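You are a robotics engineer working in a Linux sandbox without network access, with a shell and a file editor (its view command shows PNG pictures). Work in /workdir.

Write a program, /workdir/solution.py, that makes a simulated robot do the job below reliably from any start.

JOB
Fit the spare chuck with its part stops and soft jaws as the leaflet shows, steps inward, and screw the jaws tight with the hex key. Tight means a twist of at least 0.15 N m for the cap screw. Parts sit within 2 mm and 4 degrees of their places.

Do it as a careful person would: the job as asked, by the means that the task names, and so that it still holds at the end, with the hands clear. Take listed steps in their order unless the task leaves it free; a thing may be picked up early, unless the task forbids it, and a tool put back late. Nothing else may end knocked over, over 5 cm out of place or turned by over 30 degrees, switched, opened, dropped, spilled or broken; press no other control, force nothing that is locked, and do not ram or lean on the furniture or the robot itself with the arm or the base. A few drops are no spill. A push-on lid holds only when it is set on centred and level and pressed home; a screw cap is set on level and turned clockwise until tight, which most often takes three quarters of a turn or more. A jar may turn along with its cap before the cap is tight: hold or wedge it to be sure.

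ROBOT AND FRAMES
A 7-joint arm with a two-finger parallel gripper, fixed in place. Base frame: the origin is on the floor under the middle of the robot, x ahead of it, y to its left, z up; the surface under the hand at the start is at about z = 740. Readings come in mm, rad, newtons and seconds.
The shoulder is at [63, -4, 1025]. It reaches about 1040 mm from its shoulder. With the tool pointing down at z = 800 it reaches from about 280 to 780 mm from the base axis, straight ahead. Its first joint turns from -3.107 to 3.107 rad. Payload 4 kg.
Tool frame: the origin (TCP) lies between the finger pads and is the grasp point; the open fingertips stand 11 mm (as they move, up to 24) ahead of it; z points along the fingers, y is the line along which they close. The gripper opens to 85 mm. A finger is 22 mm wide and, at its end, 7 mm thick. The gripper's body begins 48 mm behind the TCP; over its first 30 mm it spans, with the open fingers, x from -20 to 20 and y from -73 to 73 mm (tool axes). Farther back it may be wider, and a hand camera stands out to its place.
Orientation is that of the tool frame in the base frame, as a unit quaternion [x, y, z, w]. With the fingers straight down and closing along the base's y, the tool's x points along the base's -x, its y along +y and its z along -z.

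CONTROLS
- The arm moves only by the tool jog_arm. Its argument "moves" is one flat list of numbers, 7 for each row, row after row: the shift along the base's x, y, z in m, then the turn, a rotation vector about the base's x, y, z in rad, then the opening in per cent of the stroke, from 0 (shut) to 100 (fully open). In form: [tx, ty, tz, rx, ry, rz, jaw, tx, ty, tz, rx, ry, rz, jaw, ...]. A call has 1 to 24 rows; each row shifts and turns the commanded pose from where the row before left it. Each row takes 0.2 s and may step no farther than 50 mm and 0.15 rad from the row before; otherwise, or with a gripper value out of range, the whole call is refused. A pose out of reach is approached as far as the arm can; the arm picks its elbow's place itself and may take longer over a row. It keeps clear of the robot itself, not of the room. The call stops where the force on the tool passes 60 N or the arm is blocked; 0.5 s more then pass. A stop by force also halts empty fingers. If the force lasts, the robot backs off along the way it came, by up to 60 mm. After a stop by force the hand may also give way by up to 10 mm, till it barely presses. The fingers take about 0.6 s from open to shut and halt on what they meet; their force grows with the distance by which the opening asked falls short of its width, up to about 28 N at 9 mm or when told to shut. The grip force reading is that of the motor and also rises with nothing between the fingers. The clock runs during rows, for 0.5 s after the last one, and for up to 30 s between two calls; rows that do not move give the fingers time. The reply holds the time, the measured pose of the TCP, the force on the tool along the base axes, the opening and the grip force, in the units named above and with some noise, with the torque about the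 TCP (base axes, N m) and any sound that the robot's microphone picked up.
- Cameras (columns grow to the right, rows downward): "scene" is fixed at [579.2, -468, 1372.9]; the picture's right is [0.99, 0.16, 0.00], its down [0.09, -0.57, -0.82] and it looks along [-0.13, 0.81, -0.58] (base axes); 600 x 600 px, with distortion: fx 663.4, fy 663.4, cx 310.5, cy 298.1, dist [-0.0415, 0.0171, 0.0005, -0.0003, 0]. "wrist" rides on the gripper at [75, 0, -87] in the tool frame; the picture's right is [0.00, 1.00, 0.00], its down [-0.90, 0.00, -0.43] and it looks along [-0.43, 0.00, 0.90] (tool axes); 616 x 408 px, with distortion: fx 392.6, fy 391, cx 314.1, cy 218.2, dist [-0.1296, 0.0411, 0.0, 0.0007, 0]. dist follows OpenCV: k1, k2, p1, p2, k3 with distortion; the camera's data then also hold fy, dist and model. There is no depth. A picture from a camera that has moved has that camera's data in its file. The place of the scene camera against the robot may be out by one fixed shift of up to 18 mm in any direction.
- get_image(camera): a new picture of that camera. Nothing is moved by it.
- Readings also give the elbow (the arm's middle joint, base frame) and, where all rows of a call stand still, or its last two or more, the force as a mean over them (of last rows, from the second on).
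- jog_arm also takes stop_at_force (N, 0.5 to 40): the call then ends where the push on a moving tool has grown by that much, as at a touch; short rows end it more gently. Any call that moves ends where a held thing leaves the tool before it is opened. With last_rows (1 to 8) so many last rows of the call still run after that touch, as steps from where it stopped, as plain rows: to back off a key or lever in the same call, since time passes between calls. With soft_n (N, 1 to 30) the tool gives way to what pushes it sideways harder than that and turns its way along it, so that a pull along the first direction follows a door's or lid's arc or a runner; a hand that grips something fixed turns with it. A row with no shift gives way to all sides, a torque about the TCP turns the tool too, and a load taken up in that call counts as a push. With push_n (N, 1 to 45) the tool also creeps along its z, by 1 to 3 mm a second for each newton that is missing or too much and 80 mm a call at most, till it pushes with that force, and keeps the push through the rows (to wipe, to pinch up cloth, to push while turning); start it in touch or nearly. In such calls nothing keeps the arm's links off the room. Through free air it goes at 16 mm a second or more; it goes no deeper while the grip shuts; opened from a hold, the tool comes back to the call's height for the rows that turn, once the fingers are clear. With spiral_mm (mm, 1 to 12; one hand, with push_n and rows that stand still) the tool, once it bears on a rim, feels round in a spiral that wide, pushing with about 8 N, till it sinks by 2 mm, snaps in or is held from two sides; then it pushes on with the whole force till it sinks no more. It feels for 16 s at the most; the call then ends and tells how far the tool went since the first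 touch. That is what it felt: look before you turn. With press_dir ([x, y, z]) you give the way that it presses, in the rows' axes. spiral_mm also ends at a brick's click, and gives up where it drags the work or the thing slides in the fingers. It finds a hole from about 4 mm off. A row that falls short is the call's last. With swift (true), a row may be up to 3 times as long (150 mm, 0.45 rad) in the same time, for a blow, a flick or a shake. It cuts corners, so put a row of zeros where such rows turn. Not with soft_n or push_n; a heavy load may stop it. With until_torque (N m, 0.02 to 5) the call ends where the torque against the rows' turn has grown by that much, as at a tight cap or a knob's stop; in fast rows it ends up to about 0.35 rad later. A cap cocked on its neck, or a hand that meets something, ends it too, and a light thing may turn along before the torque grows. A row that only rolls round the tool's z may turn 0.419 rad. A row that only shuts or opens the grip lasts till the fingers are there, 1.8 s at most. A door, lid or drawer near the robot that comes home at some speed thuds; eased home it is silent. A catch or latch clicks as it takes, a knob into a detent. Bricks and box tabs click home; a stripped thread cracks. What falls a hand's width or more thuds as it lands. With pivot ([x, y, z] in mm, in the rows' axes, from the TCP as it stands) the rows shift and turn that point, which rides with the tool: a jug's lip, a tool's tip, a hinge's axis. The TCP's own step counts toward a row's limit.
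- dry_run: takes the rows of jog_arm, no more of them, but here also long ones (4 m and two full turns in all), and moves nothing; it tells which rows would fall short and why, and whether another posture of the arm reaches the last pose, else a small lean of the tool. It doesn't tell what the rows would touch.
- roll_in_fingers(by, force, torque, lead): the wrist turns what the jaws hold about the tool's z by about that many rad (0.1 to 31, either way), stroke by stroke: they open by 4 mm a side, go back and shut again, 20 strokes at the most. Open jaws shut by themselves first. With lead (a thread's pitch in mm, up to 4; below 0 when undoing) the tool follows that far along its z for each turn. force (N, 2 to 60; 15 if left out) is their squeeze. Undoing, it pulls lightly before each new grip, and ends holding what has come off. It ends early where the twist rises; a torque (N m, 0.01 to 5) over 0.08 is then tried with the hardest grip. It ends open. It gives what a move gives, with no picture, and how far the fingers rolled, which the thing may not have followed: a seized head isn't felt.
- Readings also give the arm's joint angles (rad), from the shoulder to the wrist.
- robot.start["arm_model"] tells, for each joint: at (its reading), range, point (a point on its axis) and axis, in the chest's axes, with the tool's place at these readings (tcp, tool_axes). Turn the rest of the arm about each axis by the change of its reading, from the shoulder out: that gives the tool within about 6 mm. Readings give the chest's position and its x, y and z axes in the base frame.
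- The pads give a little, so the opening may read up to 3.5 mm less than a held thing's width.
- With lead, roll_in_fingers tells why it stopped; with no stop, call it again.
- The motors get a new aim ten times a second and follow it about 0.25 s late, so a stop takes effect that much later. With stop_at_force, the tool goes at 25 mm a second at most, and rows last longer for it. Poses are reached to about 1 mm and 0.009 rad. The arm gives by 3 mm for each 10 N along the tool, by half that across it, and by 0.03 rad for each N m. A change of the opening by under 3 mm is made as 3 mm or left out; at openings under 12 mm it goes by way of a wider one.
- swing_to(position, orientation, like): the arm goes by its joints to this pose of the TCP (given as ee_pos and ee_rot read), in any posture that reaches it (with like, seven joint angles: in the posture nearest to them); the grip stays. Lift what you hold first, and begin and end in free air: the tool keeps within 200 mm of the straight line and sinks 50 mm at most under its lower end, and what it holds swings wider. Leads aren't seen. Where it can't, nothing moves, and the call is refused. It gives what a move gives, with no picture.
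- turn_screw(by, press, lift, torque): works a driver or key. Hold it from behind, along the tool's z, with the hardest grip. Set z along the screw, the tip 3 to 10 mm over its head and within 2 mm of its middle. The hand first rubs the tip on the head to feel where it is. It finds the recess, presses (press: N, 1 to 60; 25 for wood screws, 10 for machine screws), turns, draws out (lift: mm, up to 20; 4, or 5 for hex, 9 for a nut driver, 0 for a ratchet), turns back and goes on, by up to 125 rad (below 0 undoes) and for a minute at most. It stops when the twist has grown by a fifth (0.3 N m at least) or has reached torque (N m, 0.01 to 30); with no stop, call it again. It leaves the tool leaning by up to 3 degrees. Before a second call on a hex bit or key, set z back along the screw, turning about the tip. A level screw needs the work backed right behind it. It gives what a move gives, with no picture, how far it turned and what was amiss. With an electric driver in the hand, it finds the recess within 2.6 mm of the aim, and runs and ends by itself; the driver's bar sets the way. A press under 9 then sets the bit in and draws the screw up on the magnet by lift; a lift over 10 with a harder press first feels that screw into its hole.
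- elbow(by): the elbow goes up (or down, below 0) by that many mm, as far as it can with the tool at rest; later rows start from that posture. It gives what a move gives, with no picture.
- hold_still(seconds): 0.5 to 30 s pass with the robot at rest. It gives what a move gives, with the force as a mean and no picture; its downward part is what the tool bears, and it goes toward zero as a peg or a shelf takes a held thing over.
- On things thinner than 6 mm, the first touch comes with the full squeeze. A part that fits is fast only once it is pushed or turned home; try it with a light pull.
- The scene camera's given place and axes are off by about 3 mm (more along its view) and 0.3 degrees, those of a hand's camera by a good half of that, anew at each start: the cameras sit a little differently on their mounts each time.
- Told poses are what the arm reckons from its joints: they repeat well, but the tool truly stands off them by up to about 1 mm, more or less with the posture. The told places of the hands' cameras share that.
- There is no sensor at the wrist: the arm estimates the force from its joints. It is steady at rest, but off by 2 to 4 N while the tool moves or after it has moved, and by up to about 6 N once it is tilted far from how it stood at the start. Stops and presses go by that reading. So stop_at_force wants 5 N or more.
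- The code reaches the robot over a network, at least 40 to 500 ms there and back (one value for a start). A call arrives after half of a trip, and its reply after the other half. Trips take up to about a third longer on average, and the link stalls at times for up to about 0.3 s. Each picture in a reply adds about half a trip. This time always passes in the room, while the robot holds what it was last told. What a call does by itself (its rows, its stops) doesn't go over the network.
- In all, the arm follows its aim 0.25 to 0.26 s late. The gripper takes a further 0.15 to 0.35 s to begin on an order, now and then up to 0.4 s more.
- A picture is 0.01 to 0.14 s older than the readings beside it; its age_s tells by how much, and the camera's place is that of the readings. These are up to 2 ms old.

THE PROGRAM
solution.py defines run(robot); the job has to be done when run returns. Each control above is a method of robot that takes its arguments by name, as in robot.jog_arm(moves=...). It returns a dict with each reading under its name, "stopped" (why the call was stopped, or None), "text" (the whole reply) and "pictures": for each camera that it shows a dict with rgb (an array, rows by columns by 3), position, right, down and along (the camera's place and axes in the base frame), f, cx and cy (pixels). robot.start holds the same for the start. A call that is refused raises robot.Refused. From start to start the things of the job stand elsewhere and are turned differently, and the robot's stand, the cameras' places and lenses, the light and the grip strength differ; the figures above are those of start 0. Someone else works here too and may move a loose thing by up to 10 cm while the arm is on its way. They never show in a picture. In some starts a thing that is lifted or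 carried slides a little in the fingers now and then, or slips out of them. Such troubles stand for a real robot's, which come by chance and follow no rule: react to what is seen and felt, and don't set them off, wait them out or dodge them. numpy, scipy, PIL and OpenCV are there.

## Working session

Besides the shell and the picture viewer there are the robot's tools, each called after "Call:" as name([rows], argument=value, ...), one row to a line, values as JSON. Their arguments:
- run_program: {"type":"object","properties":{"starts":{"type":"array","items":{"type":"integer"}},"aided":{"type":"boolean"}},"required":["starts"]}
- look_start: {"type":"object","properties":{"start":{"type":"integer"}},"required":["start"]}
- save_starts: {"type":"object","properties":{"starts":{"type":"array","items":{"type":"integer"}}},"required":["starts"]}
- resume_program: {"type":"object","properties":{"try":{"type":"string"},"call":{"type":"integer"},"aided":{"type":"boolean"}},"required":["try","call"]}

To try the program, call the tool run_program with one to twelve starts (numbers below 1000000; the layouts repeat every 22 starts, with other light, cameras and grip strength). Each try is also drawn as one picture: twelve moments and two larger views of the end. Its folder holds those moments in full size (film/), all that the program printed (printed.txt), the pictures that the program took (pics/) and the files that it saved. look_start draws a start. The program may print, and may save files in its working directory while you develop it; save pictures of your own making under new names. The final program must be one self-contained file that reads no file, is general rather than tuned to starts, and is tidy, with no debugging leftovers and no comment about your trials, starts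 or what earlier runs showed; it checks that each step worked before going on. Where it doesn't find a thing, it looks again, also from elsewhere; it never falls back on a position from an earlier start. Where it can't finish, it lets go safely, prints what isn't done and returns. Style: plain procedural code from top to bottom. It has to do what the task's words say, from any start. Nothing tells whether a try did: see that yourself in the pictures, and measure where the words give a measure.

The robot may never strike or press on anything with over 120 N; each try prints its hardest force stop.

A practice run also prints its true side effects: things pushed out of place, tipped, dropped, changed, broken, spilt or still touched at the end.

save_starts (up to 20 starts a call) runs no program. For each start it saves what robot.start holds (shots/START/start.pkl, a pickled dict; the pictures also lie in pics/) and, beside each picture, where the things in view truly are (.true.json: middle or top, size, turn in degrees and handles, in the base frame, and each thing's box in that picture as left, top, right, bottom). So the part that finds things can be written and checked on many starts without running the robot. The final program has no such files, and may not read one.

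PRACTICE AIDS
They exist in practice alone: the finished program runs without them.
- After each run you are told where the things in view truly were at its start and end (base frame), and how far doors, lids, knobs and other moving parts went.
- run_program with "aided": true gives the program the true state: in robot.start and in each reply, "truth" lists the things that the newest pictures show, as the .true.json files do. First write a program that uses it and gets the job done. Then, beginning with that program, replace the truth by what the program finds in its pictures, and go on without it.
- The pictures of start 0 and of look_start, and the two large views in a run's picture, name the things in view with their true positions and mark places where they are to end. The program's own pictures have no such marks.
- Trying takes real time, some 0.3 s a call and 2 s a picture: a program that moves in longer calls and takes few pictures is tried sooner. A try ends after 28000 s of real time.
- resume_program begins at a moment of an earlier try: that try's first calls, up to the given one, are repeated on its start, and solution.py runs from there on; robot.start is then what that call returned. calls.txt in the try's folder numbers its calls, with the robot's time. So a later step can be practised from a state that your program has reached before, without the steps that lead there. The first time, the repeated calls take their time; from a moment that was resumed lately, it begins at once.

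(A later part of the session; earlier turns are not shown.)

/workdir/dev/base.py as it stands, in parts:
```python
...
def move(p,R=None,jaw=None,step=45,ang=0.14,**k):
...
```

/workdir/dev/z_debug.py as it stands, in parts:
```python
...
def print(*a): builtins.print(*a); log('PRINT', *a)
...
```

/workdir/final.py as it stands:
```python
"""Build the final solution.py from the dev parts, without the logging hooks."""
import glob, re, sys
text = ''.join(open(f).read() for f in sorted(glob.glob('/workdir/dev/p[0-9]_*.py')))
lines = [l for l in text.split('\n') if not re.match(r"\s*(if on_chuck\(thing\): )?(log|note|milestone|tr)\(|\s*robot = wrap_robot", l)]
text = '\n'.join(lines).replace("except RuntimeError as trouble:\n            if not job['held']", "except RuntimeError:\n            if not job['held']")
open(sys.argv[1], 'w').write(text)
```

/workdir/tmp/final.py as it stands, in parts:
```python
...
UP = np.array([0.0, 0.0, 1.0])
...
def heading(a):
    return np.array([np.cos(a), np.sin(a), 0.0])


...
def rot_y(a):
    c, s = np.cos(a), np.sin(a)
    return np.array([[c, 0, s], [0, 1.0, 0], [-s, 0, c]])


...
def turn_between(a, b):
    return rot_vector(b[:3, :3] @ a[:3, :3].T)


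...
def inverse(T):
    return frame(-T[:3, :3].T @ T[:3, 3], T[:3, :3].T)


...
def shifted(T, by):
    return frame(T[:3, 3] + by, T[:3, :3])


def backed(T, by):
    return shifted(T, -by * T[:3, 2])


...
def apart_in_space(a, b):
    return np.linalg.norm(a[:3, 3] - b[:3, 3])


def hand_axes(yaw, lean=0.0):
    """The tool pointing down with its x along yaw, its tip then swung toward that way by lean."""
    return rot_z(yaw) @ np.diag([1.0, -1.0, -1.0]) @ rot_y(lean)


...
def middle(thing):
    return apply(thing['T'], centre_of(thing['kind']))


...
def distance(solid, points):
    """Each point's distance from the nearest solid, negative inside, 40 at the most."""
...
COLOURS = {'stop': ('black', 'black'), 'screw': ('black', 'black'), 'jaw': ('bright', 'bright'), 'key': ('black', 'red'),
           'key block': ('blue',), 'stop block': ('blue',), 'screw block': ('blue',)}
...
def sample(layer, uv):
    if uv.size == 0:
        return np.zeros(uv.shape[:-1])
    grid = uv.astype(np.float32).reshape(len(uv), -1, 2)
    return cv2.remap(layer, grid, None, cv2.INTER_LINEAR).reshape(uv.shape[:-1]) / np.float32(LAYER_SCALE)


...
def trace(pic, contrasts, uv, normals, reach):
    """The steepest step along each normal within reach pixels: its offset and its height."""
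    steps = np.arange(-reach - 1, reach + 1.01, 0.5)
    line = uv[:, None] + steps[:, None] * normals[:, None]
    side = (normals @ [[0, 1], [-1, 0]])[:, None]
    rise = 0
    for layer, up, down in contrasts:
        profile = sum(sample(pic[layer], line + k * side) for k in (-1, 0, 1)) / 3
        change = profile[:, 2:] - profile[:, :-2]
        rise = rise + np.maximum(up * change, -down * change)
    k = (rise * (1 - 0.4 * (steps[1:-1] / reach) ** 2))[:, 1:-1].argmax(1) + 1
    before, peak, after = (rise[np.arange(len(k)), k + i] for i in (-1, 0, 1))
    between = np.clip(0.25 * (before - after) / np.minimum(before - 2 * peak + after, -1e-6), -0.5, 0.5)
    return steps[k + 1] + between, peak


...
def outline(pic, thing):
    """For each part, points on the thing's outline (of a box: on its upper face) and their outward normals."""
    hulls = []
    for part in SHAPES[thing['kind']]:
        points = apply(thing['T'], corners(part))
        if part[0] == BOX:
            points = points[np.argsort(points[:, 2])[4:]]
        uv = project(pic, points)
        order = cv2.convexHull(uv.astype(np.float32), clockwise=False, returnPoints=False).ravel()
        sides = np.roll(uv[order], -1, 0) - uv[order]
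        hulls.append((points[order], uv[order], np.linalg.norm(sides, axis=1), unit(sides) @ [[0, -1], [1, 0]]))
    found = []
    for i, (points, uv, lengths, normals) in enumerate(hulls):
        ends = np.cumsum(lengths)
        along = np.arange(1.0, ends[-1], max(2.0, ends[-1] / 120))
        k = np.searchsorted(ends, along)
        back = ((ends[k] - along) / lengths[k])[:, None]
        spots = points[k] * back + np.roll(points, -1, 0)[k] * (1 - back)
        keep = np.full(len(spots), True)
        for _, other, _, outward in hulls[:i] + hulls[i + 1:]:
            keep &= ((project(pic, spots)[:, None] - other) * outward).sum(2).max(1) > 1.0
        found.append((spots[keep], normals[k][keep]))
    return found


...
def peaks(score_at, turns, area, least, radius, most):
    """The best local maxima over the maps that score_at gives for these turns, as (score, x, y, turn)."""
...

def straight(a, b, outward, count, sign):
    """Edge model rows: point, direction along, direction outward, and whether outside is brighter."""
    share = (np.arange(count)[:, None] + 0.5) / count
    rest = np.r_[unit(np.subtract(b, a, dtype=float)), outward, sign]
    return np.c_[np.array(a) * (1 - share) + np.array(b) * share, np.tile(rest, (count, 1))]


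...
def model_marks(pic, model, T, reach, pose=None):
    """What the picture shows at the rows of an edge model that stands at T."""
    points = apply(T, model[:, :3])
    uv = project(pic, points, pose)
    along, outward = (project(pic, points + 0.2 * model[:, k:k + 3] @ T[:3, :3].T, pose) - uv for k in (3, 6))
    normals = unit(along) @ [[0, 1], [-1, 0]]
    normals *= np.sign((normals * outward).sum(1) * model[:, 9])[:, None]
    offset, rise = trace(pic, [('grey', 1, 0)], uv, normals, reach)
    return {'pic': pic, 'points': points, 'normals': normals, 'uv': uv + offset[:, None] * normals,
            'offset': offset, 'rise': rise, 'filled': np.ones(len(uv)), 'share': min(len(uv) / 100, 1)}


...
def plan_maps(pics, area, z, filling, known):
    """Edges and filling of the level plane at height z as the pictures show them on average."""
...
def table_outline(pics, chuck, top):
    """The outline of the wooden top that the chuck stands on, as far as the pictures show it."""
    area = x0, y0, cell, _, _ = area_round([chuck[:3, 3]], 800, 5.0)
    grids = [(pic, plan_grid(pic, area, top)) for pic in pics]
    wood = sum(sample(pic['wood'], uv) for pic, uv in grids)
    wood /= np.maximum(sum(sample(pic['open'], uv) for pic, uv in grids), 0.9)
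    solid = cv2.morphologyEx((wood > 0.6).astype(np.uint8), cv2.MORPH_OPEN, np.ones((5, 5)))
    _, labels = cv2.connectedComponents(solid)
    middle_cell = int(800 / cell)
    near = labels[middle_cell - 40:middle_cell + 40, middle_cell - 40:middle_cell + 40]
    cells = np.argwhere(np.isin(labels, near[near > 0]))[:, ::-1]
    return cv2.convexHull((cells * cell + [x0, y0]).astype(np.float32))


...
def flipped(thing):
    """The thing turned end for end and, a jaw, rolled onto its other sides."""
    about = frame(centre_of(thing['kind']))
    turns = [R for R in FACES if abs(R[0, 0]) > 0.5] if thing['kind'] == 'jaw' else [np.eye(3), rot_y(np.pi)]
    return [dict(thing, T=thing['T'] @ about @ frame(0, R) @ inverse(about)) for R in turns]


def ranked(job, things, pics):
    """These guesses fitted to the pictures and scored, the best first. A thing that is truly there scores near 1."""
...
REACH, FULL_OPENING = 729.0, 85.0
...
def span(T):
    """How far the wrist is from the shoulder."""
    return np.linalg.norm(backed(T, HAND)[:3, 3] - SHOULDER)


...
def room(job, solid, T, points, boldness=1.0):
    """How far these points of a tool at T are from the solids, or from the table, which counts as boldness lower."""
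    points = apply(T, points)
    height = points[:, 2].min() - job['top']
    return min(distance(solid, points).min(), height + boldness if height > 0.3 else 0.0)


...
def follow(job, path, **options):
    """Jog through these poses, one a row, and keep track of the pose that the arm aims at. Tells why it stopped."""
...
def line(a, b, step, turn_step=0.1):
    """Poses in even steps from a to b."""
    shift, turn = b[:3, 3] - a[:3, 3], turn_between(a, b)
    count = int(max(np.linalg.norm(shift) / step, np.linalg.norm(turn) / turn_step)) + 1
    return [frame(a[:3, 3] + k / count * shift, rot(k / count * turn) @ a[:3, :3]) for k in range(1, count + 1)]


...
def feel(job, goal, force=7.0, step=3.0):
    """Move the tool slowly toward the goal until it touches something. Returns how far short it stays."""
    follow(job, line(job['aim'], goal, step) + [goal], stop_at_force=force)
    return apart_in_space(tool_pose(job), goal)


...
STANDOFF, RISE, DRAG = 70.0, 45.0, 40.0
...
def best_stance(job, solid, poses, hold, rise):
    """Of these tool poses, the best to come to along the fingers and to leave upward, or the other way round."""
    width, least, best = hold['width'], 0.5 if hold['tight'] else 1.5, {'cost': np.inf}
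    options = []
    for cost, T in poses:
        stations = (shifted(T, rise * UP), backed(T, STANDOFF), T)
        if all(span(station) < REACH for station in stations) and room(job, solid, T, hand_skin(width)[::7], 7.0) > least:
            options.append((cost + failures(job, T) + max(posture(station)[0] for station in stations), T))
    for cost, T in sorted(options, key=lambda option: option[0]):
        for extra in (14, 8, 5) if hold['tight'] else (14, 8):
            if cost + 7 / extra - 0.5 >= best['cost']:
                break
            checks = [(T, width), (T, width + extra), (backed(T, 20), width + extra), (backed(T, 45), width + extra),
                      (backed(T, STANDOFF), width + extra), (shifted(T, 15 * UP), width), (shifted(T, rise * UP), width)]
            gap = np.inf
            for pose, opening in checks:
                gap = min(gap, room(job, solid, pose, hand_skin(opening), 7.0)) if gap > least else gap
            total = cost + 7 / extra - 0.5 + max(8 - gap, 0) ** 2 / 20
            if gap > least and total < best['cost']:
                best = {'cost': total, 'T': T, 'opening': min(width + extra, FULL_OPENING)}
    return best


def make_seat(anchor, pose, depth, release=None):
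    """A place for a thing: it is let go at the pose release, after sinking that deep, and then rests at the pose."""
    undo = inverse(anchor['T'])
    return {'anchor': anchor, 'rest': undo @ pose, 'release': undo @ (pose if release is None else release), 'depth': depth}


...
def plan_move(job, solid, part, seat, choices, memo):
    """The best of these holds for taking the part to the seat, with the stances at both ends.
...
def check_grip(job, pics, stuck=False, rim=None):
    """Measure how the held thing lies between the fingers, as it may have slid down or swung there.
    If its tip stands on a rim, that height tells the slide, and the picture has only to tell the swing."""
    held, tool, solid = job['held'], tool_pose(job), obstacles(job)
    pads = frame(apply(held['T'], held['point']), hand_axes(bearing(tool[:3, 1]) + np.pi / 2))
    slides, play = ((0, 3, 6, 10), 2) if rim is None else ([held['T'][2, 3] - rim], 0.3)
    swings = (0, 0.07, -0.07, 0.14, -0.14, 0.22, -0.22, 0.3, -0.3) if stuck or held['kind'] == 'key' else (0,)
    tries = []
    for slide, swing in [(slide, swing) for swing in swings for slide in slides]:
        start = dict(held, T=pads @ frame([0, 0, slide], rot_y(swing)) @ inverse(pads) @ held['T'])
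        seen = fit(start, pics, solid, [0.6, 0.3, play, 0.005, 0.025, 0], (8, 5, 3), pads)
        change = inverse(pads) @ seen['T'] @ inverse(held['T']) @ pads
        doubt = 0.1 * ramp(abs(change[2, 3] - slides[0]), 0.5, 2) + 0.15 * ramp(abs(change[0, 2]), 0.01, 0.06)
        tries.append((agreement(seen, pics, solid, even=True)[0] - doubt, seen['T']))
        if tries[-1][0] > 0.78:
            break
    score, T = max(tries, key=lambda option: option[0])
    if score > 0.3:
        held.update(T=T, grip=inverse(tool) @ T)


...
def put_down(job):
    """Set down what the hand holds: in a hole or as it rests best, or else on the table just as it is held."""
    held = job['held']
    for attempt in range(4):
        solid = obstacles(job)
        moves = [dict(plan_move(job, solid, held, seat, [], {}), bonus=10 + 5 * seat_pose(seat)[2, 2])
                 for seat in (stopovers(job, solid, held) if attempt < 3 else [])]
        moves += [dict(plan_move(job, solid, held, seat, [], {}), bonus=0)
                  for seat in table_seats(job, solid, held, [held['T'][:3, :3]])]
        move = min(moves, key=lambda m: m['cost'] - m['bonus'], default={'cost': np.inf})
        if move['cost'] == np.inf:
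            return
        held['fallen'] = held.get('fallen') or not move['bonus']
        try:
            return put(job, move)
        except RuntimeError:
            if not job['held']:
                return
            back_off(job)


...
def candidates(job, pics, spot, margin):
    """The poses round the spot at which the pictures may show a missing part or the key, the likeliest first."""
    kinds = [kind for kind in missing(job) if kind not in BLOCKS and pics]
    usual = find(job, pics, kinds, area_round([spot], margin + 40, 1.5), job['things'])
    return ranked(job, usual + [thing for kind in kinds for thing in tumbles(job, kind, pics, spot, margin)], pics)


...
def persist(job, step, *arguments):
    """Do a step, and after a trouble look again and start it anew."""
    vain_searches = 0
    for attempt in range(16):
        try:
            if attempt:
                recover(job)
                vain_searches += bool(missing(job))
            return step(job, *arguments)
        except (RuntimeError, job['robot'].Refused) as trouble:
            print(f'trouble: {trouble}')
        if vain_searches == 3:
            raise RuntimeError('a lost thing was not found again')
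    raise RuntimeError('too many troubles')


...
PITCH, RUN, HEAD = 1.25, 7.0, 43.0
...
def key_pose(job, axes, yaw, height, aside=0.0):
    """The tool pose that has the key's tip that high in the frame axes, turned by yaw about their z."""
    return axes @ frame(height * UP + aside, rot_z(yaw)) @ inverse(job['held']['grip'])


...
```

```bash
cd /workdir; cat dev/p8_screw.py dev/p9_job.py dev/z_debug.py
```

```text
# ---------------------------------------------------------------- tightening

PITCH, RUN, HEAD = 1.25, 7.0, 43.0
HALF_STROKE, SLACK, TIGHT = 2.6, 0.05, 0.6


def key_pose(job, axes, yaw, height, aside=0.0):
    """The tool pose that has the key's tip that high in the frame axes, turned by yaw about their z."""
    return axes @ frame(height * UP + aside, rot_z(yaw)) @ inverse(job['held']['grip'])


def key_state(job, axes, tool):
    """The yaw and the height of the key in the frame axes with the tool at that pose."""
    key = inverse(axes) @ tool @ job['held']['grip']
    return bearing(key[:3, 0]), key[2, 3]


def screw_axes(job, head):
    """A frame on a screw's head to turn the key in. At yaw 0 the wrist is in the middle of its range,
    and z leans toward the robot as far as the reach asks for."""
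    level = rot_z(outward(head) - bearing(job['held']['grip'][:3, 0]))
    for lean in np.arange(0, 0.09, 0.005):
        axes = frame(head, rot(lean * np.cross(heading(outward(head)), UP)) @ level)
        if max(span(key_pose(job, axes, yaw, 0)) for yaw in range(7)) < REACH - 6:
            break
    return axes


def touch_head(job, axes, yaw):
    """Lower the key until it stands in the socket, or on the head, from where it drops in as it turns."""
    jog(job, key_pose(job, axes, yaw, 4.5), 10)
    if not 1.2 < feel(job, key_pose(job, axes, yaw, -11), step=2.5) < 15:
        raise RuntimeError('the key met no screw')
    log('  peck', 0, round(key_state(job, axes, tool_pose(job))[1], 1))


def pull_tight(job, axes):
    """Turn on in small steps until the screw bears the twist, then ease off. Tells whether it bore it."""
    yaw, height = key_state(job, axes, job['aim'])
    twists = []
    for turn in [-SLACK] + list(np.arange(0.05, min(0.72, yaw + 3.0), 0.05)):
        follow(job, [key_pose(job, axes, yaw - turn, height)] * 2)
        twists.append(job['reading']['torque'][2])
        if twists[-1] - twists[0] > TIGHT + 0.1:
            break
    follow(job, [key_pose(job, axes, yaw - turn + SLACK * 1.4, height)] * 2)
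    log('  twists', twists, job['reading']['torque'][2])
    return twists[-1] - job['reading']['torque'][2] > TIGHT - 0.15


def tighten(job, seat):
    """Run a screw down stroke by stroke and pull it tight. Before each stroke the key is aimed by a picture."""
    key, head = job['held'], frame(HEAD * UP)
    axes, yaw = screw_axes(job, (seat_pose(seat) @ head)[:3, 3]), HALF_STROKE
    travel(job, key_pose(job, axes, yaw, 20))
    for count in range(20):
        pics = [look(job)]
        check_grip(job, pics)
        if key['grip'][2, 2] > -0.99 or apply(key['grip'], key['point'])[2] > finger_tip(key['width']) - 10:
            raise RuntimeError('the key has shifted in the fingers')
        axes = screw_axes(job, (refit_anchor(job, job['chuck'], pics)['T'] @ seat['rest'] @ head)[:3, 3])
        log('  axes', axes[:3, 3], axes[:3, 2], 'grip', key['grip'][:3, 3], key['grip'][:3, 2])
        touch_head(job, axes, yaw)
        yaw, height = key_state(job, axes, job['aim'])
        wobble = 0.6 * (count % 4) * (seat['sunk'] >= RUN and height > -3)
        stroke = [key_pose(job, axes, y, height, wobble * heading(1.2 * y + count))
                  for y in np.linspace(yaw, -HALF_STROKE, 38)[1:]]
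        stopped = follow(job, stroke, push_n=10, until_torque=0.4)
        tr(job, 'stroke')
        log('  off', apply(inverse(axes), key['T'][:3, 3]), stopped)
        if np.linalg.norm(apply(inverse(axes), key['T'][:3, 3])[:2]) > 4:
            raise RuntimeError('the key ran off the screw')
        seat['tight'] = bool(stopped) and pull_tight(job, axes)
        end, height = key_state(job, axes, job['aim'])
        advance = RUN - seat['sunk'] if seat['tight'] else min((yaw - end) * PITCH / (2 * np.pi), RUN - seat['sunk'])
        seat.update(sunk=seat['sunk'] + advance, rest=shifted(seat['rest'], -advance * UP))
        end += 0 if stopped else SLACK
        follow(job, [key_pose(job, axes, end, height)] + line(key_pose(job, axes, end, height), key_pose(job, axes, end, 20), 4))
        if seat['tight']:
            return jog(job, key_pose(job, axes, end, 22))
        yaw = HALF_STROKE + 0.1 - (HALF_STROKE + 0.1 - end) % (np.pi / 3)
        follow(job, [job['aim'] @ frame(0, rot_z((end - yaw) * k / 13)) for k in range(1, 14)])
        jog(job, key_pose(job, axes, yaw, 20))
    raise RuntimeError('the screw does not come tight')


# ---------------------------------------------------------------- the job

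# Each kind's seat on the chuck: its radius and height, the depth of the fit, and how far the part slides in by itself.
SEATS = {'stop': (-35.06, -13, 13, 0), 'jaw': (52.2, 6, 3.5, 0), 'screw': (52.05, 3, 20, 14)}


def take_stock(job):
    """Lay out the seats on the chuck, and see that all parts, the key and the blocks are known."""
    survey(job)
    chuck = job['chuck']
    job['seats'] = {kind: [make_seat(chuck, chuck['T'] @ third @ frame([radius, 0, z]), depth,
                                     chuck['T'] @ third @ frame([radius, 0, z + slide])) for third in THIRDS]
                    for kind, (radius, z, depth, slide) in SEATS.items()}
    for seat in job['seats']['screw']:
        seat.update(sunk=0.0, tight=False)
    for thing in job['things']:
        lodge(job, thing)
        log(tell(thing), bool(thing['seat']))
    if missing(job):
        search(job, chuck['T'][:3, 3])
    job['key yaw'] = bearing(the_key(job)['T'][:3, 0])


def fit_parts(job, kinds):
    """Put a part on each of the chuck's seats for these kinds, in their order, and check the seats from three sides."""
    for _ in range(30):
        if not any(empty_seats(job, kind) for kind in kinds):
            restock(job, circle(job, apply(job['chuck']['T'], 20 * UP), 230, THREE_SIDES))
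        kind = next((kind for kind in kinds if empty_seats(job, kind)), None)
        if kind is None:
            return
        loose = [part for part in of_kind(job, kind) if not on_chuck(part)]
        in_the_way = [part for part in loose if apart(frame(middle(part)), job['chuck']['T']) < 85]
        if not loose:
            raise RuntimeError(f'a {kind} is missing')
        advance(job, in_the_way or loose, empty_seats(job, kind), holds(kind))
    raise RuntimeError('the parts do not stay in their places')


def the_key(job):
    if not of_kind(job, 'key') or not of_kind(job, 'key block'):
        raise RuntimeError('the key or its block is missing')
    return of_kind(job, 'key')[0]


def tighten_screws(job):
    """Get the key straight into the fingers, by way of stopovers if need be, and tighten each screw."""
    if any(empty_seats(job, kind) for kind in SEATS):
        fit_parts(job, list(SEATS))
    job['key out'] = True
    if not any(advance(job, [the_key(job)], [None], driving_holds()) for _ in range(6)):
        raise RuntimeError('no straight grip on the key')
    for seat in job['seats']['screw']:
        if not seat['tight']:
            milestone(job)
            tighten(job, seat)


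def return_key(job):
    """Stand the key in its block, turned as it was found."""
    _, _, floor, depth = HOLES['key block']
    for _ in range(6):
        key, block = the_key(job), of_kind(job, 'key block')[0]
        home = make_seat(block, frame(apply(block['T'], floor * UP), rot_z(job['key yaw'])), depth)
        if advance(job, [key], [home], holds('key')):
            job['key out'] = False
            return
    raise RuntimeError('the key does not get back to its block')


def clear_away(job):
    """Leave the hand empty, open and well above the table."""
    if job['held']:
        free_hand(job)
    spot = (job['chuck']['T'][:3, 3] - SHOULDER) * FLAT
    travel(job, frame(SHOULDER * FLAT + 430 * unit(spot) + (job['top'] + 260) * UP, hand_axes(bearing(spot))))
    set_fingers(job, FULL_OPENING)


def attempt(job, step, *arguments):
    """Do a step if it can be done, and tell whether it was."""
    try:
        step(job, *arguments)
        return True
    except (RuntimeError, job['robot'].Refused) as trouble:
        print(f'given up: {trouble}')
        return False


def undone(job):
    if not job['seats']:
        return ['the chuck is not fitted']
    counts = {f'{kind}s not fitted': len(empty_seats(job, kind)) for kind in SEATS}
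    counts['screws not tight'] = sum(not seat['tight'] for seat in job['seats']['screw'])
    counts['key not back in its block'] = int(job['key out'])
    return [f'{count} {what}' for what, count in counts.items() if count]


def run(robot):
    robot = wrap_robot(robot)
    job = {'robot': robot, 'reading': robot.start, 'opening': FULL_OPENING, 'trim': np.eye(4), 'top': TABLE_HEIGHT,
           'things': [], 'held': None, 'seats': {}, 'failed': [], 'duds': [], 'key out': False,
           'random': np.random.default_rng(0)}
    job['aim'] = tool_pose(job)
    steps = [(fit_parts, list(SEATS)[:count]) for count in (1, 2, 3)] + [(tighten_screws,)]
    if attempt(job, take_stock) and not all(attempt(job, persist, *step) for step in steps):
        attempt(job, free_hand)
    if job['key out']:
        attempt(job, persist, return_key)
    if job['seats']:
        attempt(job, clear_away)
    print('not done: ' + ', '.join(undone(job)) if undone(job) else 'done')
    log('END', job['reading']['t'], 'cpu', time.process_time())


# ================================================================ development harness (not in the final program)
import builtins, pickle, time, types, traceback
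np.set_printoptions(suppress=True, linewidth=250, precision=2)
REC = {'n': 0, 'pic': 0, 'truth': {}}
def log(*a): builtins.print(*a, file=open('log.txt', 'a'))
def print(*a): builtins.print(*a); log('PRINT', *a)
def wrap_robot(robot):
    def make(name):
        def call(**k):
            REC['n'] += 1
            short = {a: (f'{len(v)//7} rows' if a == 'moves' else np.round(v, 2).tolist() if isinstance(v, list) else v) for a, v in k.items() if a not in ('orientation', 'like')}
            try: r = getattr(robot, name)(**k)
            except robot.Refused as e:
                log(f"#{REC['n']} {name} {short} like {np.round(k.get('like', []), 2)} REFUSED {e}"); pickle.dump((name, k, str(e)), open('record.pkl', 'ab')); raise
            pickle.dump((name, k, r), open('record.pkl', 'ab'))
            if name == 'get_image':
                REC['truth'] = r.get('truth') or []; log(f"#{REC['n']} picture {REC['pic']}"); REC['pic'] += 1
            elif name != 'hold_still' or k['seconds'] > 0.5:
                extra = {a: r[a] for a in ('stopped', 'heard', 'turned', 'the tool went since the first touch', 'mean force') if r.get(a) is not None and (a != 'mean force' or 'stop_at_force' in k or 'push_n' in k or name == 'hold_still')}
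                log(f"#{REC['n']} t{r['t']} {name} {short} -> {r['ee_pos']} w{r['gripper_width']} F{r['force']} T{r['torque']} q{np.round(r['joint angles'], 2).tolist()}", extra or '')
            return r
        return call
    pickle.dump(('start', {}, robot.start), open('record.pkl', 'wb'))
    return types.SimpleNamespace(start=robot.start, Refused=robot.Refused, **{n: make(n) for n in ('jog_arm', 'swing_to', 'get_image', 'hold_still', 'turn_screw', 'dry_run', 'elbow', 'roll_in_fingers')})
TRUE_NAME = {'stop': 'part stop', 'screw': 'cap screw', 'jaw': 'soft jaw', 'key': 'hex key'}
def tell(t):
    m = middle(t); T = t['T']
    c = [u for u in REC['truth'] if u['name'] == TRUE_NAME.get(t['kind'], t['kind']) and np.linalg.norm(m - u['centre']) < 25]
    tr = min(c, key=lambda u: np.linalg.norm(m - u['centre'])) if c else None
    return f"{t['kind']} mid {m} yaw {np.degrees(bearing(T[:3, 0])):.1f} tilt {np.degrees(np.arccos(np.clip(T[2, 2], -1, 1))):.1f} score {t.get('score', 0):.2f}" + (f" TRUE {tr['centre']} yaw {tr['yaw']} tilt {tr['tilt']} z {tr['foot_top_z']}" if tr else '')
def desc(m):
    g=m['hold']['grip']; o=f"{m['part']['kind']:5s} r{np.linalg.norm((m['part']['T'][:3,3]-SHOULDER)[:2]):.0f} cost {m['cost']:.1f} w{m['hold']['width']} hc{m['hold']['cost']}"
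    for e in ('take','put'):
        T=m[e]['T']; o+=f" | {e} c{m[e]['cost']:.1f} lean {np.degrees(np.arccos(-T[2,2])):.0f} open {m[e]['opening']} span {span(T):.0f}"
    return o+' -> '+(m['seat']['anchor']['kind'] if m['seat'] else 'hand')
def milestone(job):
    log('MILESTONE', REC['n']); pickle.dump({k: v for k, v in job.items() if k not in ('robot', 'reading')}, open(f"job_{REC['n']}.pkl", 'wb'))
def note(what, job, pics, **more):
    state = {k: v for k, v in job.items() if k != 'robot'}
    state['reading'] = {k: v for k, v in job['reading'].items() if k not in ('pictures', 'text')}
    pickle.dump((what, REC['pic'] - len(pics), len(pics), state, more), open('notes.pkl', 'ab'))
def restore(robot, f):
    job = pickle.load(open(f, 'rb')); job.update(robot=robot, reading=robot.start); job.setdefault('aim', tool_pose(job)); REC['n'] = int(f.split('_')[-1][:-4]); return job

def tr(job, what=''):
    pics = [look(job)]
    s = [u for u in REC['truth'] if u['name'] == 'hex key' or (u['name'] in ('cap screw',) and np.linalg.norm(np.array(u['centre'][:2]) - job['aim'][:2, 3]) < 25)]
    if s: log('   TRUE', what, [(u['centre'], u['yaw'], u['tilt'], u['foot_top_z']) for u in s], 'diff', (s[0]['yaw'] - s[-1]['yaw']) % 60, 'tip', job['held']['T'][:3, 3] if job['held'] else '')
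    note(what, job, pics)
    return pics
```

```bash
cd /workdir; rm -rf tmp/dev_old5; cp -r dev tmp/dev_old5; python final.py tmp/final_try.py; awk 'length > 120 {print FILENAME": "FNR": "$0}' tmp/final_try.py
cat > tmp/unused.py <<'E'
import ast, sys, builtins, collections
src=open(sys.argv[1]).read(); tree=ast.parse(src)
loads=collections.Counter(n.id for n in ast.walk(tree) if isinstance(n,ast.Name) and isinstance(n.ctx,ast.Load))
top=set()
for n in tree.body:
    if isinstance(n,ast.FunctionDef): top.add(n.name)
    elif isinstance(n,ast.Assign): top|={m.id for t in n.targets for m in ast.walk(t) if isinstance(m,ast.Name)}
    elif isinstance(n,(ast.Import,ast.ImportFrom)): top|={(a.asname or a.name) for a in n.names}
print('unused top', [n for n in top if not loads[n]])
for f in [n for n in tree.body if isinstance(n,ast.FunctionDef)]:
    st={m.id for m in ast.walk(f) if isinstance(m,ast.Name) and isinstance(m.ctx,ast.Store)}|{a.arg for m in ast.walk(f) if isinstance(m,ast.arguments) for a in m.args+([m.vararg] if m.vararg else [])+([m.kwarg] if m.kwarg else [])}|{m.name for m in ast.walk(f) if isinstance(m,ast.FunctionDef) and m is not f}|{m.name for m in ast.walk(f) if isinstance(m,ast.ExceptHandler) and m.name}
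    ld={m.id for m in ast.walk(f) if isinstance(m,ast.Name) and isinstance(m.ctx,ast.Load)}
    if st-ld-{'_'}: print(f.name,'unused local',st-ld-{'_'})
    if ld-st-top-set(dir(builtins)): print(f.name,'UNDEFINED',ld-st-top-set(dir(builtins)))
    if st&top: print(f.name,'shadows',st&top)
E
python tmp/unused.py tmp/final_try.py
```

```text
tmp/final_try.py: 203:     boxes = [(11, 0, 7.6, 0, 38), (9, 7.5, 14.5, 9, 39), (12, 14, 22, 31, 44), (14, 14, 33, 42, 70 + tip), (19.5, 1, 14, 38, 70 + tip)]
tmp/final_try.py: 215: COLOURS = {'stop': ('black', 'black'), 'screw': ('black', 'black'), 'jaw': ('bright', 'bright'), 'key': ('black', 'red'),
tmp/final_try.py: 593:     field, filled = plan_maps(pics, area, points[:, 2].mean() if lying else points[:, 2].max(), COLOURS[kind][-1], known)
tmp/final_try.py: 674:     poses = [frame([px, py, top], rot_z(yaw) @ rot_y(0.52)) for _, px, py, yaw in peaks(score_at, yaws, area, 0.3, 60, 6)]
tmp/final_try.py: 711:                     own += [np.r_[p + half * (s * a + t * b), stretch, s * a, t * b, 0] for s in (1, -1) for t in (1, -1)]
tmp/final_try.py: 943:             job['aim'] = min(passed, key=lambda T: apart_in_space(T, here) + 100 * np.linalg.norm(turn_between(T, here)))
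tmp/final_try.py: 1130:     'key': [((x, 0, 85.5), 16, 1, ACROSS) for x in (-24, 24)] + [((0, 0, z), 6.5, 2.5, ACROSS + BY_ENDS) for z in (40, 60)]
tmp/final_try.py: 1187:     return 3 * sum(apart_in_space(T, other) + 50 * np.linalg.norm(turn_between(T, other)) < 20 for other in job['failed'])
tmp/final_try.py: 1196:         if all(span(station) < REACH for station in stations) and room(job, solid, T, hand_skin(width)[::7], 7.0) > least:
tmp/final_try.py: 1203:                       (backed(T, STANDOFF), width + extra), (shifted(T, 15 * UP), width), (shifted(T, rise * UP), width)]
tmp/final_try.py: 1216:     return {'anchor': anchor, 'rest': undo @ pose, 'release': undo @ (pose if release is None else release), 'depth': depth}
tmp/final_try.py: 1252:     spots = [SHOULDER * FLAT + r * heading(a) + job['top'] * UP for r in range(380, 640, 30) for a in np.arange(-2, 2, 0.05)]
tmp/final_try.py: 1257:         if len(chosen) < count and distance(solid, p + disc).min() > 0 and all(np.linalg.norm(p - q) > 100 for q in chosen):
tmp/final_try.py: 1299:             move['cost'] += min(plan_move(job, solid, waiting, seat, choices, memo)['cost'], 30 - 10 * waiting['T'][2, 2])
tmp/final_try.py: 1307:     moves = [[plan_move(job, others, part, seat, choices, memo) for seat in seats] for part, others in zip(parts, solid)]
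tmp/final_try.py: 1444:     for k, aside in enumerate([0] + [0.9 * heading(a) for a in (0, 2.1, 4.2)] + [1.7 * heading(a) for a in range(1, 7)]):
tmp/final_try.py: 1563:         if max(shift[:2]) < 2 and shift[2] < (1.5 if kind == 'jaw' else 3) and max(turn[:3 if kind == 'jaw' else 2]) < 0.07:
tmp/final_try.py: 1613:     found = ranked(job, [turned for thing in candidates(job, pics, spot, 20)[:1] for turned in flipped(thing)], pics)[:1]
tmp/final_try.py: 1619:         thing['score'] += 0.15 * bool(thing['seat']) - 0.08 * sum(np.linalg.norm(middle(thing) - p) < 12 for p in job['duds'])
tmp/final_try.py: 1659:     way = max(ways, key=lambda way: room(job, solid, shifted(here, way / 3), points) - 50 * (span(shifted(here, way)) > REACH))
tmp/final_try.py: 1770:         follow(job, [key_pose(job, axes, end, height)] + line(key_pose(job, axes, end, height), key_pose(job, axes, end, 20), 4))
unused top ['run']
trace shadows {'between', 'line'}
outline shadows {'outward', 'order'}
straight shadows {'outward'}
model_marks shadows {'outward'}
table_outline shadows {'cells'}
check_grip shadows {'swings'}
put_down shadows {'attempt'}
persist shadows {'attempt'}
tighten shadows {'advance'}
```

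```bash
cd /workdir; cat > tmp/tidy1.py <<'E'
import glob
files = {f: open(f).read() for f in sorted(glob.glob('dev/p[0-9]_*.py'))}
def rep(a, b):
    hits = [f for f, t in files.items() if a in t]
    assert len(hits) == 1 and files[hits[0]].count(a) == 1, (a, hits)
    files[hits[0]] = files[hits[0]].replace(a, b)
rep("(12, 14, 22, 31, 44), (14, 14, 33, 42, 70 + tip), (19.5, 1, 14, 38, 70 + tip)]", "(12, 14, 22, 31, 44),\n             (14, 14, 33, 42, 70 + tip), (19.5, 1, 14, 38, 70 + tip)]")
rep("""'jaw': ('bright', 'bright'), 'key': ('black', 'red'),
           'key block'""", """'jaw': ('bright', 'bright'),
           'key': ('black', 'red'), 'key block'""")
rep("""    field, filled = plan_maps(pics, area, points[:, 2].mean() if lying else points[:, 2].max(), COLOURS[kind][-1], known)
""", """    height = points[:, 2].mean() if lying else points[:, 2].max()
    field, filled = plan_maps(pics, area, height, COLOURS[kind][-1], known)
""")
rep("rot_y(0.52)) for _, px, py, yaw in peaks(", "rot_y(0.52))\n             for _, px, py, yaw in peaks(")
rep("s * a, t * b, 0] for s in (1, -1) for t in (1, -1)]", "s * a, t * b, 0]\n                            for s in (1, -1) for t in (1, -1)]")
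rep('''def hand_axes(yaw, lean=0.0):''', '''def unlike(a, b, lever):
    """The distance between two poses, with their turn counted at the end of a lever that long."""
    return apart_in_space(a, b) + lever * np.linalg.norm(turn_between(a, b))


def hand_axes(yaw, lean=0.0):''')
rep("key=lambda T: apart_in_space(T, here) + 100 * np.linalg.norm(turn_between(T, here)))", "key=lambda T: unlike(T, here, 100))")
rep("sum(apart_in_space(T, other) + 50 * np.linalg.norm(turn_between(T, other)) < 20 for other", "sum(unlike(T, other, 50) < 20 for other")
rep("for x in (-24, 24)] + [((0, 0, z), 6.5", "for x in (-24, 24)]\n           + [((0, 0, z), 6.5")
rep("if all(span(station) < REACH for station in stations) and room", "if max(map(span, stations)) < REACH and room")
rep("""            checks = [(T, width), (T, width + extra), (backed(T, 20), width + extra), (backed(T, 45), width + extra),
                      (backed(T, STANDOFF), width + extra), (shifted(T, 15 * UP), width), (shifted(T, rise * UP), width)]
""", """            checks = [(shifted(T, by * UP), width) for by in (0, 15, rise)]
            checks[1:1] = [(backed(T, by), width + extra) for by in (0, 20, 45, STANDOFF)]
""".replace("""            checks = [(shifted(T, by * UP), width) for by in (0, 15, rise)]
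            checks[1:1] = [(backed(T, by), width + extra) for by in (0, 20, 45, STANDOFF)]
""", """            checks = [(backed(T, by), width + extra) for by in (0, 20, 45, STANDOFF)]
            checks += [(shifted(T, by * UP), width) for by in (0, 15, rise)]
"""))
rep("""    undo = inverse(anchor['T'])
    return {'anchor': anchor, 'rest': undo @ pose, 'release': undo @ (pose if release is None else release), 'depth': depth}
""", """    undo, release = inverse(anchor['T']), pose if release is None else release
    return {'anchor': anchor, 'rest': undo @ pose, 'release': undo @ release, 'depth': depth}
""")
rep("job['top'] * UP for r in range(380, 640, 30)", "job['top'] * UP\n             for r in range(380, 640, 30)")
rep("""        if len(chosen) < count and distance(solid, p + disc).min() > 0 and all(np.linalg.norm(p - q) > 100 for q in chosen):
""", """        fresh = all(np.linalg.norm(p - other) > 100 for other in chosen)
        if len(chosen) < count and fresh and distance(solid, p + disc).min() > 0:
""")
rep("""            move['cost'] += min(plan_move(job, solid, waiting, seat, choices, memo)['cost'], 30 - 10 * waiting['T'][2, 2])
""", """            onward = plan_move(job, solid, waiting, seat, choices, memo)
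            move['cost'] += min(onward['cost'], 30 - 10 * waiting['T'][2, 2])
""")
rep("for seat in seats] for part, others in zip(parts, solid)]", "for seat in seats]\n             for part, others in zip(parts, solid)]")
rep("""    for k, aside in enumerate([0] + [0.9 * heading(a) for a in (0, 2.1, 4.2)] + [1.7 * heading(a) for a in range(1, 7)]):
""", """    asides = [0] + [0.9 * heading(a) for a in (0, 2.1, 4.2)] + [1.7 * heading(a) for a in range(1, 7)]
    for k, aside in enumerate(asides):
""")
rep("""        if max(shift[:2]) < 2 and shift[2] < (1.5 if kind == 'jaw' else 3) and max(turn[:3 if kind == 'jaw' else 2]) < 0.07:
""", """        play, turn = (1.5, turn) if kind == 'jaw' else (3, turn[:2])
        if max(shift[:2]) < 2 and shift[2] < play and max(turn) < 0.07:
""")
rep("""    found = ranked(job, [turned for thing in candidates(job, pics, spot, 20)[:1] for turned in flipped(thing)], pics)[:1]
""", """    likely = [turned for thing in candidates(job, pics, spot, 20)[:1] for turned in flipped(thing)]
    found = ranked(job, likely, pics)[:1]
""")
rep("""        thing['score'] += 0.15 * bool(thing['seat']) - 0.08 * sum(np.linalg.norm(middle(thing) - p) < 12 for p in job['duds'])
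""", """        empty_grips = sum(np.linalg.norm(middle(thing) - p) < 12 for p in job['duds'])
        thing['score'] += 0.15 * bool(thing['seat']) - 0.08 * empty_grips
""")
rep("""    way = max(ways, key=lambda way: room(job, solid, shifted(here, way / 3), points) - 50 * (span(shifted(here, way)) > REACH))
    feel(job, shifted(here, way), force=25, step=5)
""", """    gaps = [room(job, solid, shifted(here, way / 3), points) - 50 * (span(shifted(here, way)) > REACH) for way in ways]
    feel(job, shifted(here, ways[np.argmax(gaps)]), force=25, step=5)
""")
rep("""        follow(job, [key_pose(job, axes, end, height)] + line(key_pose(job, axes, end, height), key_pose(job, axes, end, 20), 4))
""", """        eased = key_pose(job, axes, end, height)
        follow(job, [eased] + line(eased, key_pose(job, axes, end, 20), 4))
""")
# names that hid functions
rep("    line = uv[:, None] + steps", "    spots = uv[:, None] + steps"); rep("sample(pic[layer], line + k * side)", "sample(pic[layer], spots + k * side)")
rep("    between = np.clip(0.25", "    fraction = np.clip(0.25"); rep("steps[k + 1] + between, peak", "steps[k + 1] + fraction, peak")
rep("        order = cv2.convexHull(", "        rim = cv2.convexHull("); rep("np.roll(uv[order], -1, 0) - uv[order]", "np.roll(uv[rim], -1, 0) - uv[rim]"); rep("(points[order], uv[order],", "(points[rim], uv[rim],")
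rep("for _, other, _, outward in hulls", "for _, other, _, out in hulls"); rep("- other) * outward).sum(2)", "- other) * out).sum(2)")
rep("def straight(a, b, outward, count", "def straight(a, b, out, count"); rep("dtype=float)), outward, sign]", "dtype=float)), out, sign]")
rep("    along, outward = (project", "    along, out = (project"); rep("(normals * outward).sum(1)", "(normals * out).sum(1)")
rep("    cells = np.argwhere(np.isin", "    spots = np.argwhere(np.isin"); rep("(cells * cell + [x0, y0])", "(spots * cell + [x0, y0])")
rep("    swings = (0, 0.07", "    angles = (0, 0.07"); rep("for swing in swings for slide", "for swing in angles for slide")
rep("    for attempt in range(4):", "    for count in range(4):"); rep("if attempt < 3 else []", "if count < 3 else []")
rep("    for attempt in range(16):", "    for count in range(16):"); rep("            if attempt:\n", "            if count:\n")
rep("        advance = RUN - seat['sunk'] if", "        run_in = RUN - seat['sunk'] if"); rep("seat['sunk'] + advance, rest=shifted(seat['rest'], -advance * UP))", "seat['sunk'] + run_in, rest=shifted(seat['rest'], -run_in * UP))")
rep("""        return True
    except (RuntimeError, job['robot'].Refused) as trouble:
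        print(f'given up: {trouble}')""", """        return True
    except Exception as trouble:
        print(f'given up: {trouble}')""")
for f, t in files.items(): open(f, 'w').write(t)
E
python tmp/tidy1.py && python final.py tmp/final_try.py && awk 'length > 120 {print FILENAME": "FNR": "$0}' tmp/final_try.py; python tmp/unused.py tmp/final_try.py; grep -n "except" tmp/final_try.py; wc -l tmp/final_try.py; nproc; free -g
```

```text
unused top ['run']
1044:        except job['robot'].Refused:
1525:        except RuntimeError:
1709:        except (RuntimeError, job['robot'].Refused) as trouble:
1880:    except Exception as trouble:
1906 tmp/final_try.py
2
               total        used        free      shared  buff/cache   available
Mem:               3           0           3           0           0           3
Swap:              0           0           0
```

```bash
cd /workdir; python final.py solution.py && python -m py_compile solution.py && cp solution.py tmp/final_v1.py && grep -nE "log\(|note\(|milestone|truth|wrap_robot|open\(|pickle" solution.py
```

```text
266:    logs, light = np.log(soft + 6), np.log(soft.mean(2) + 6)
```

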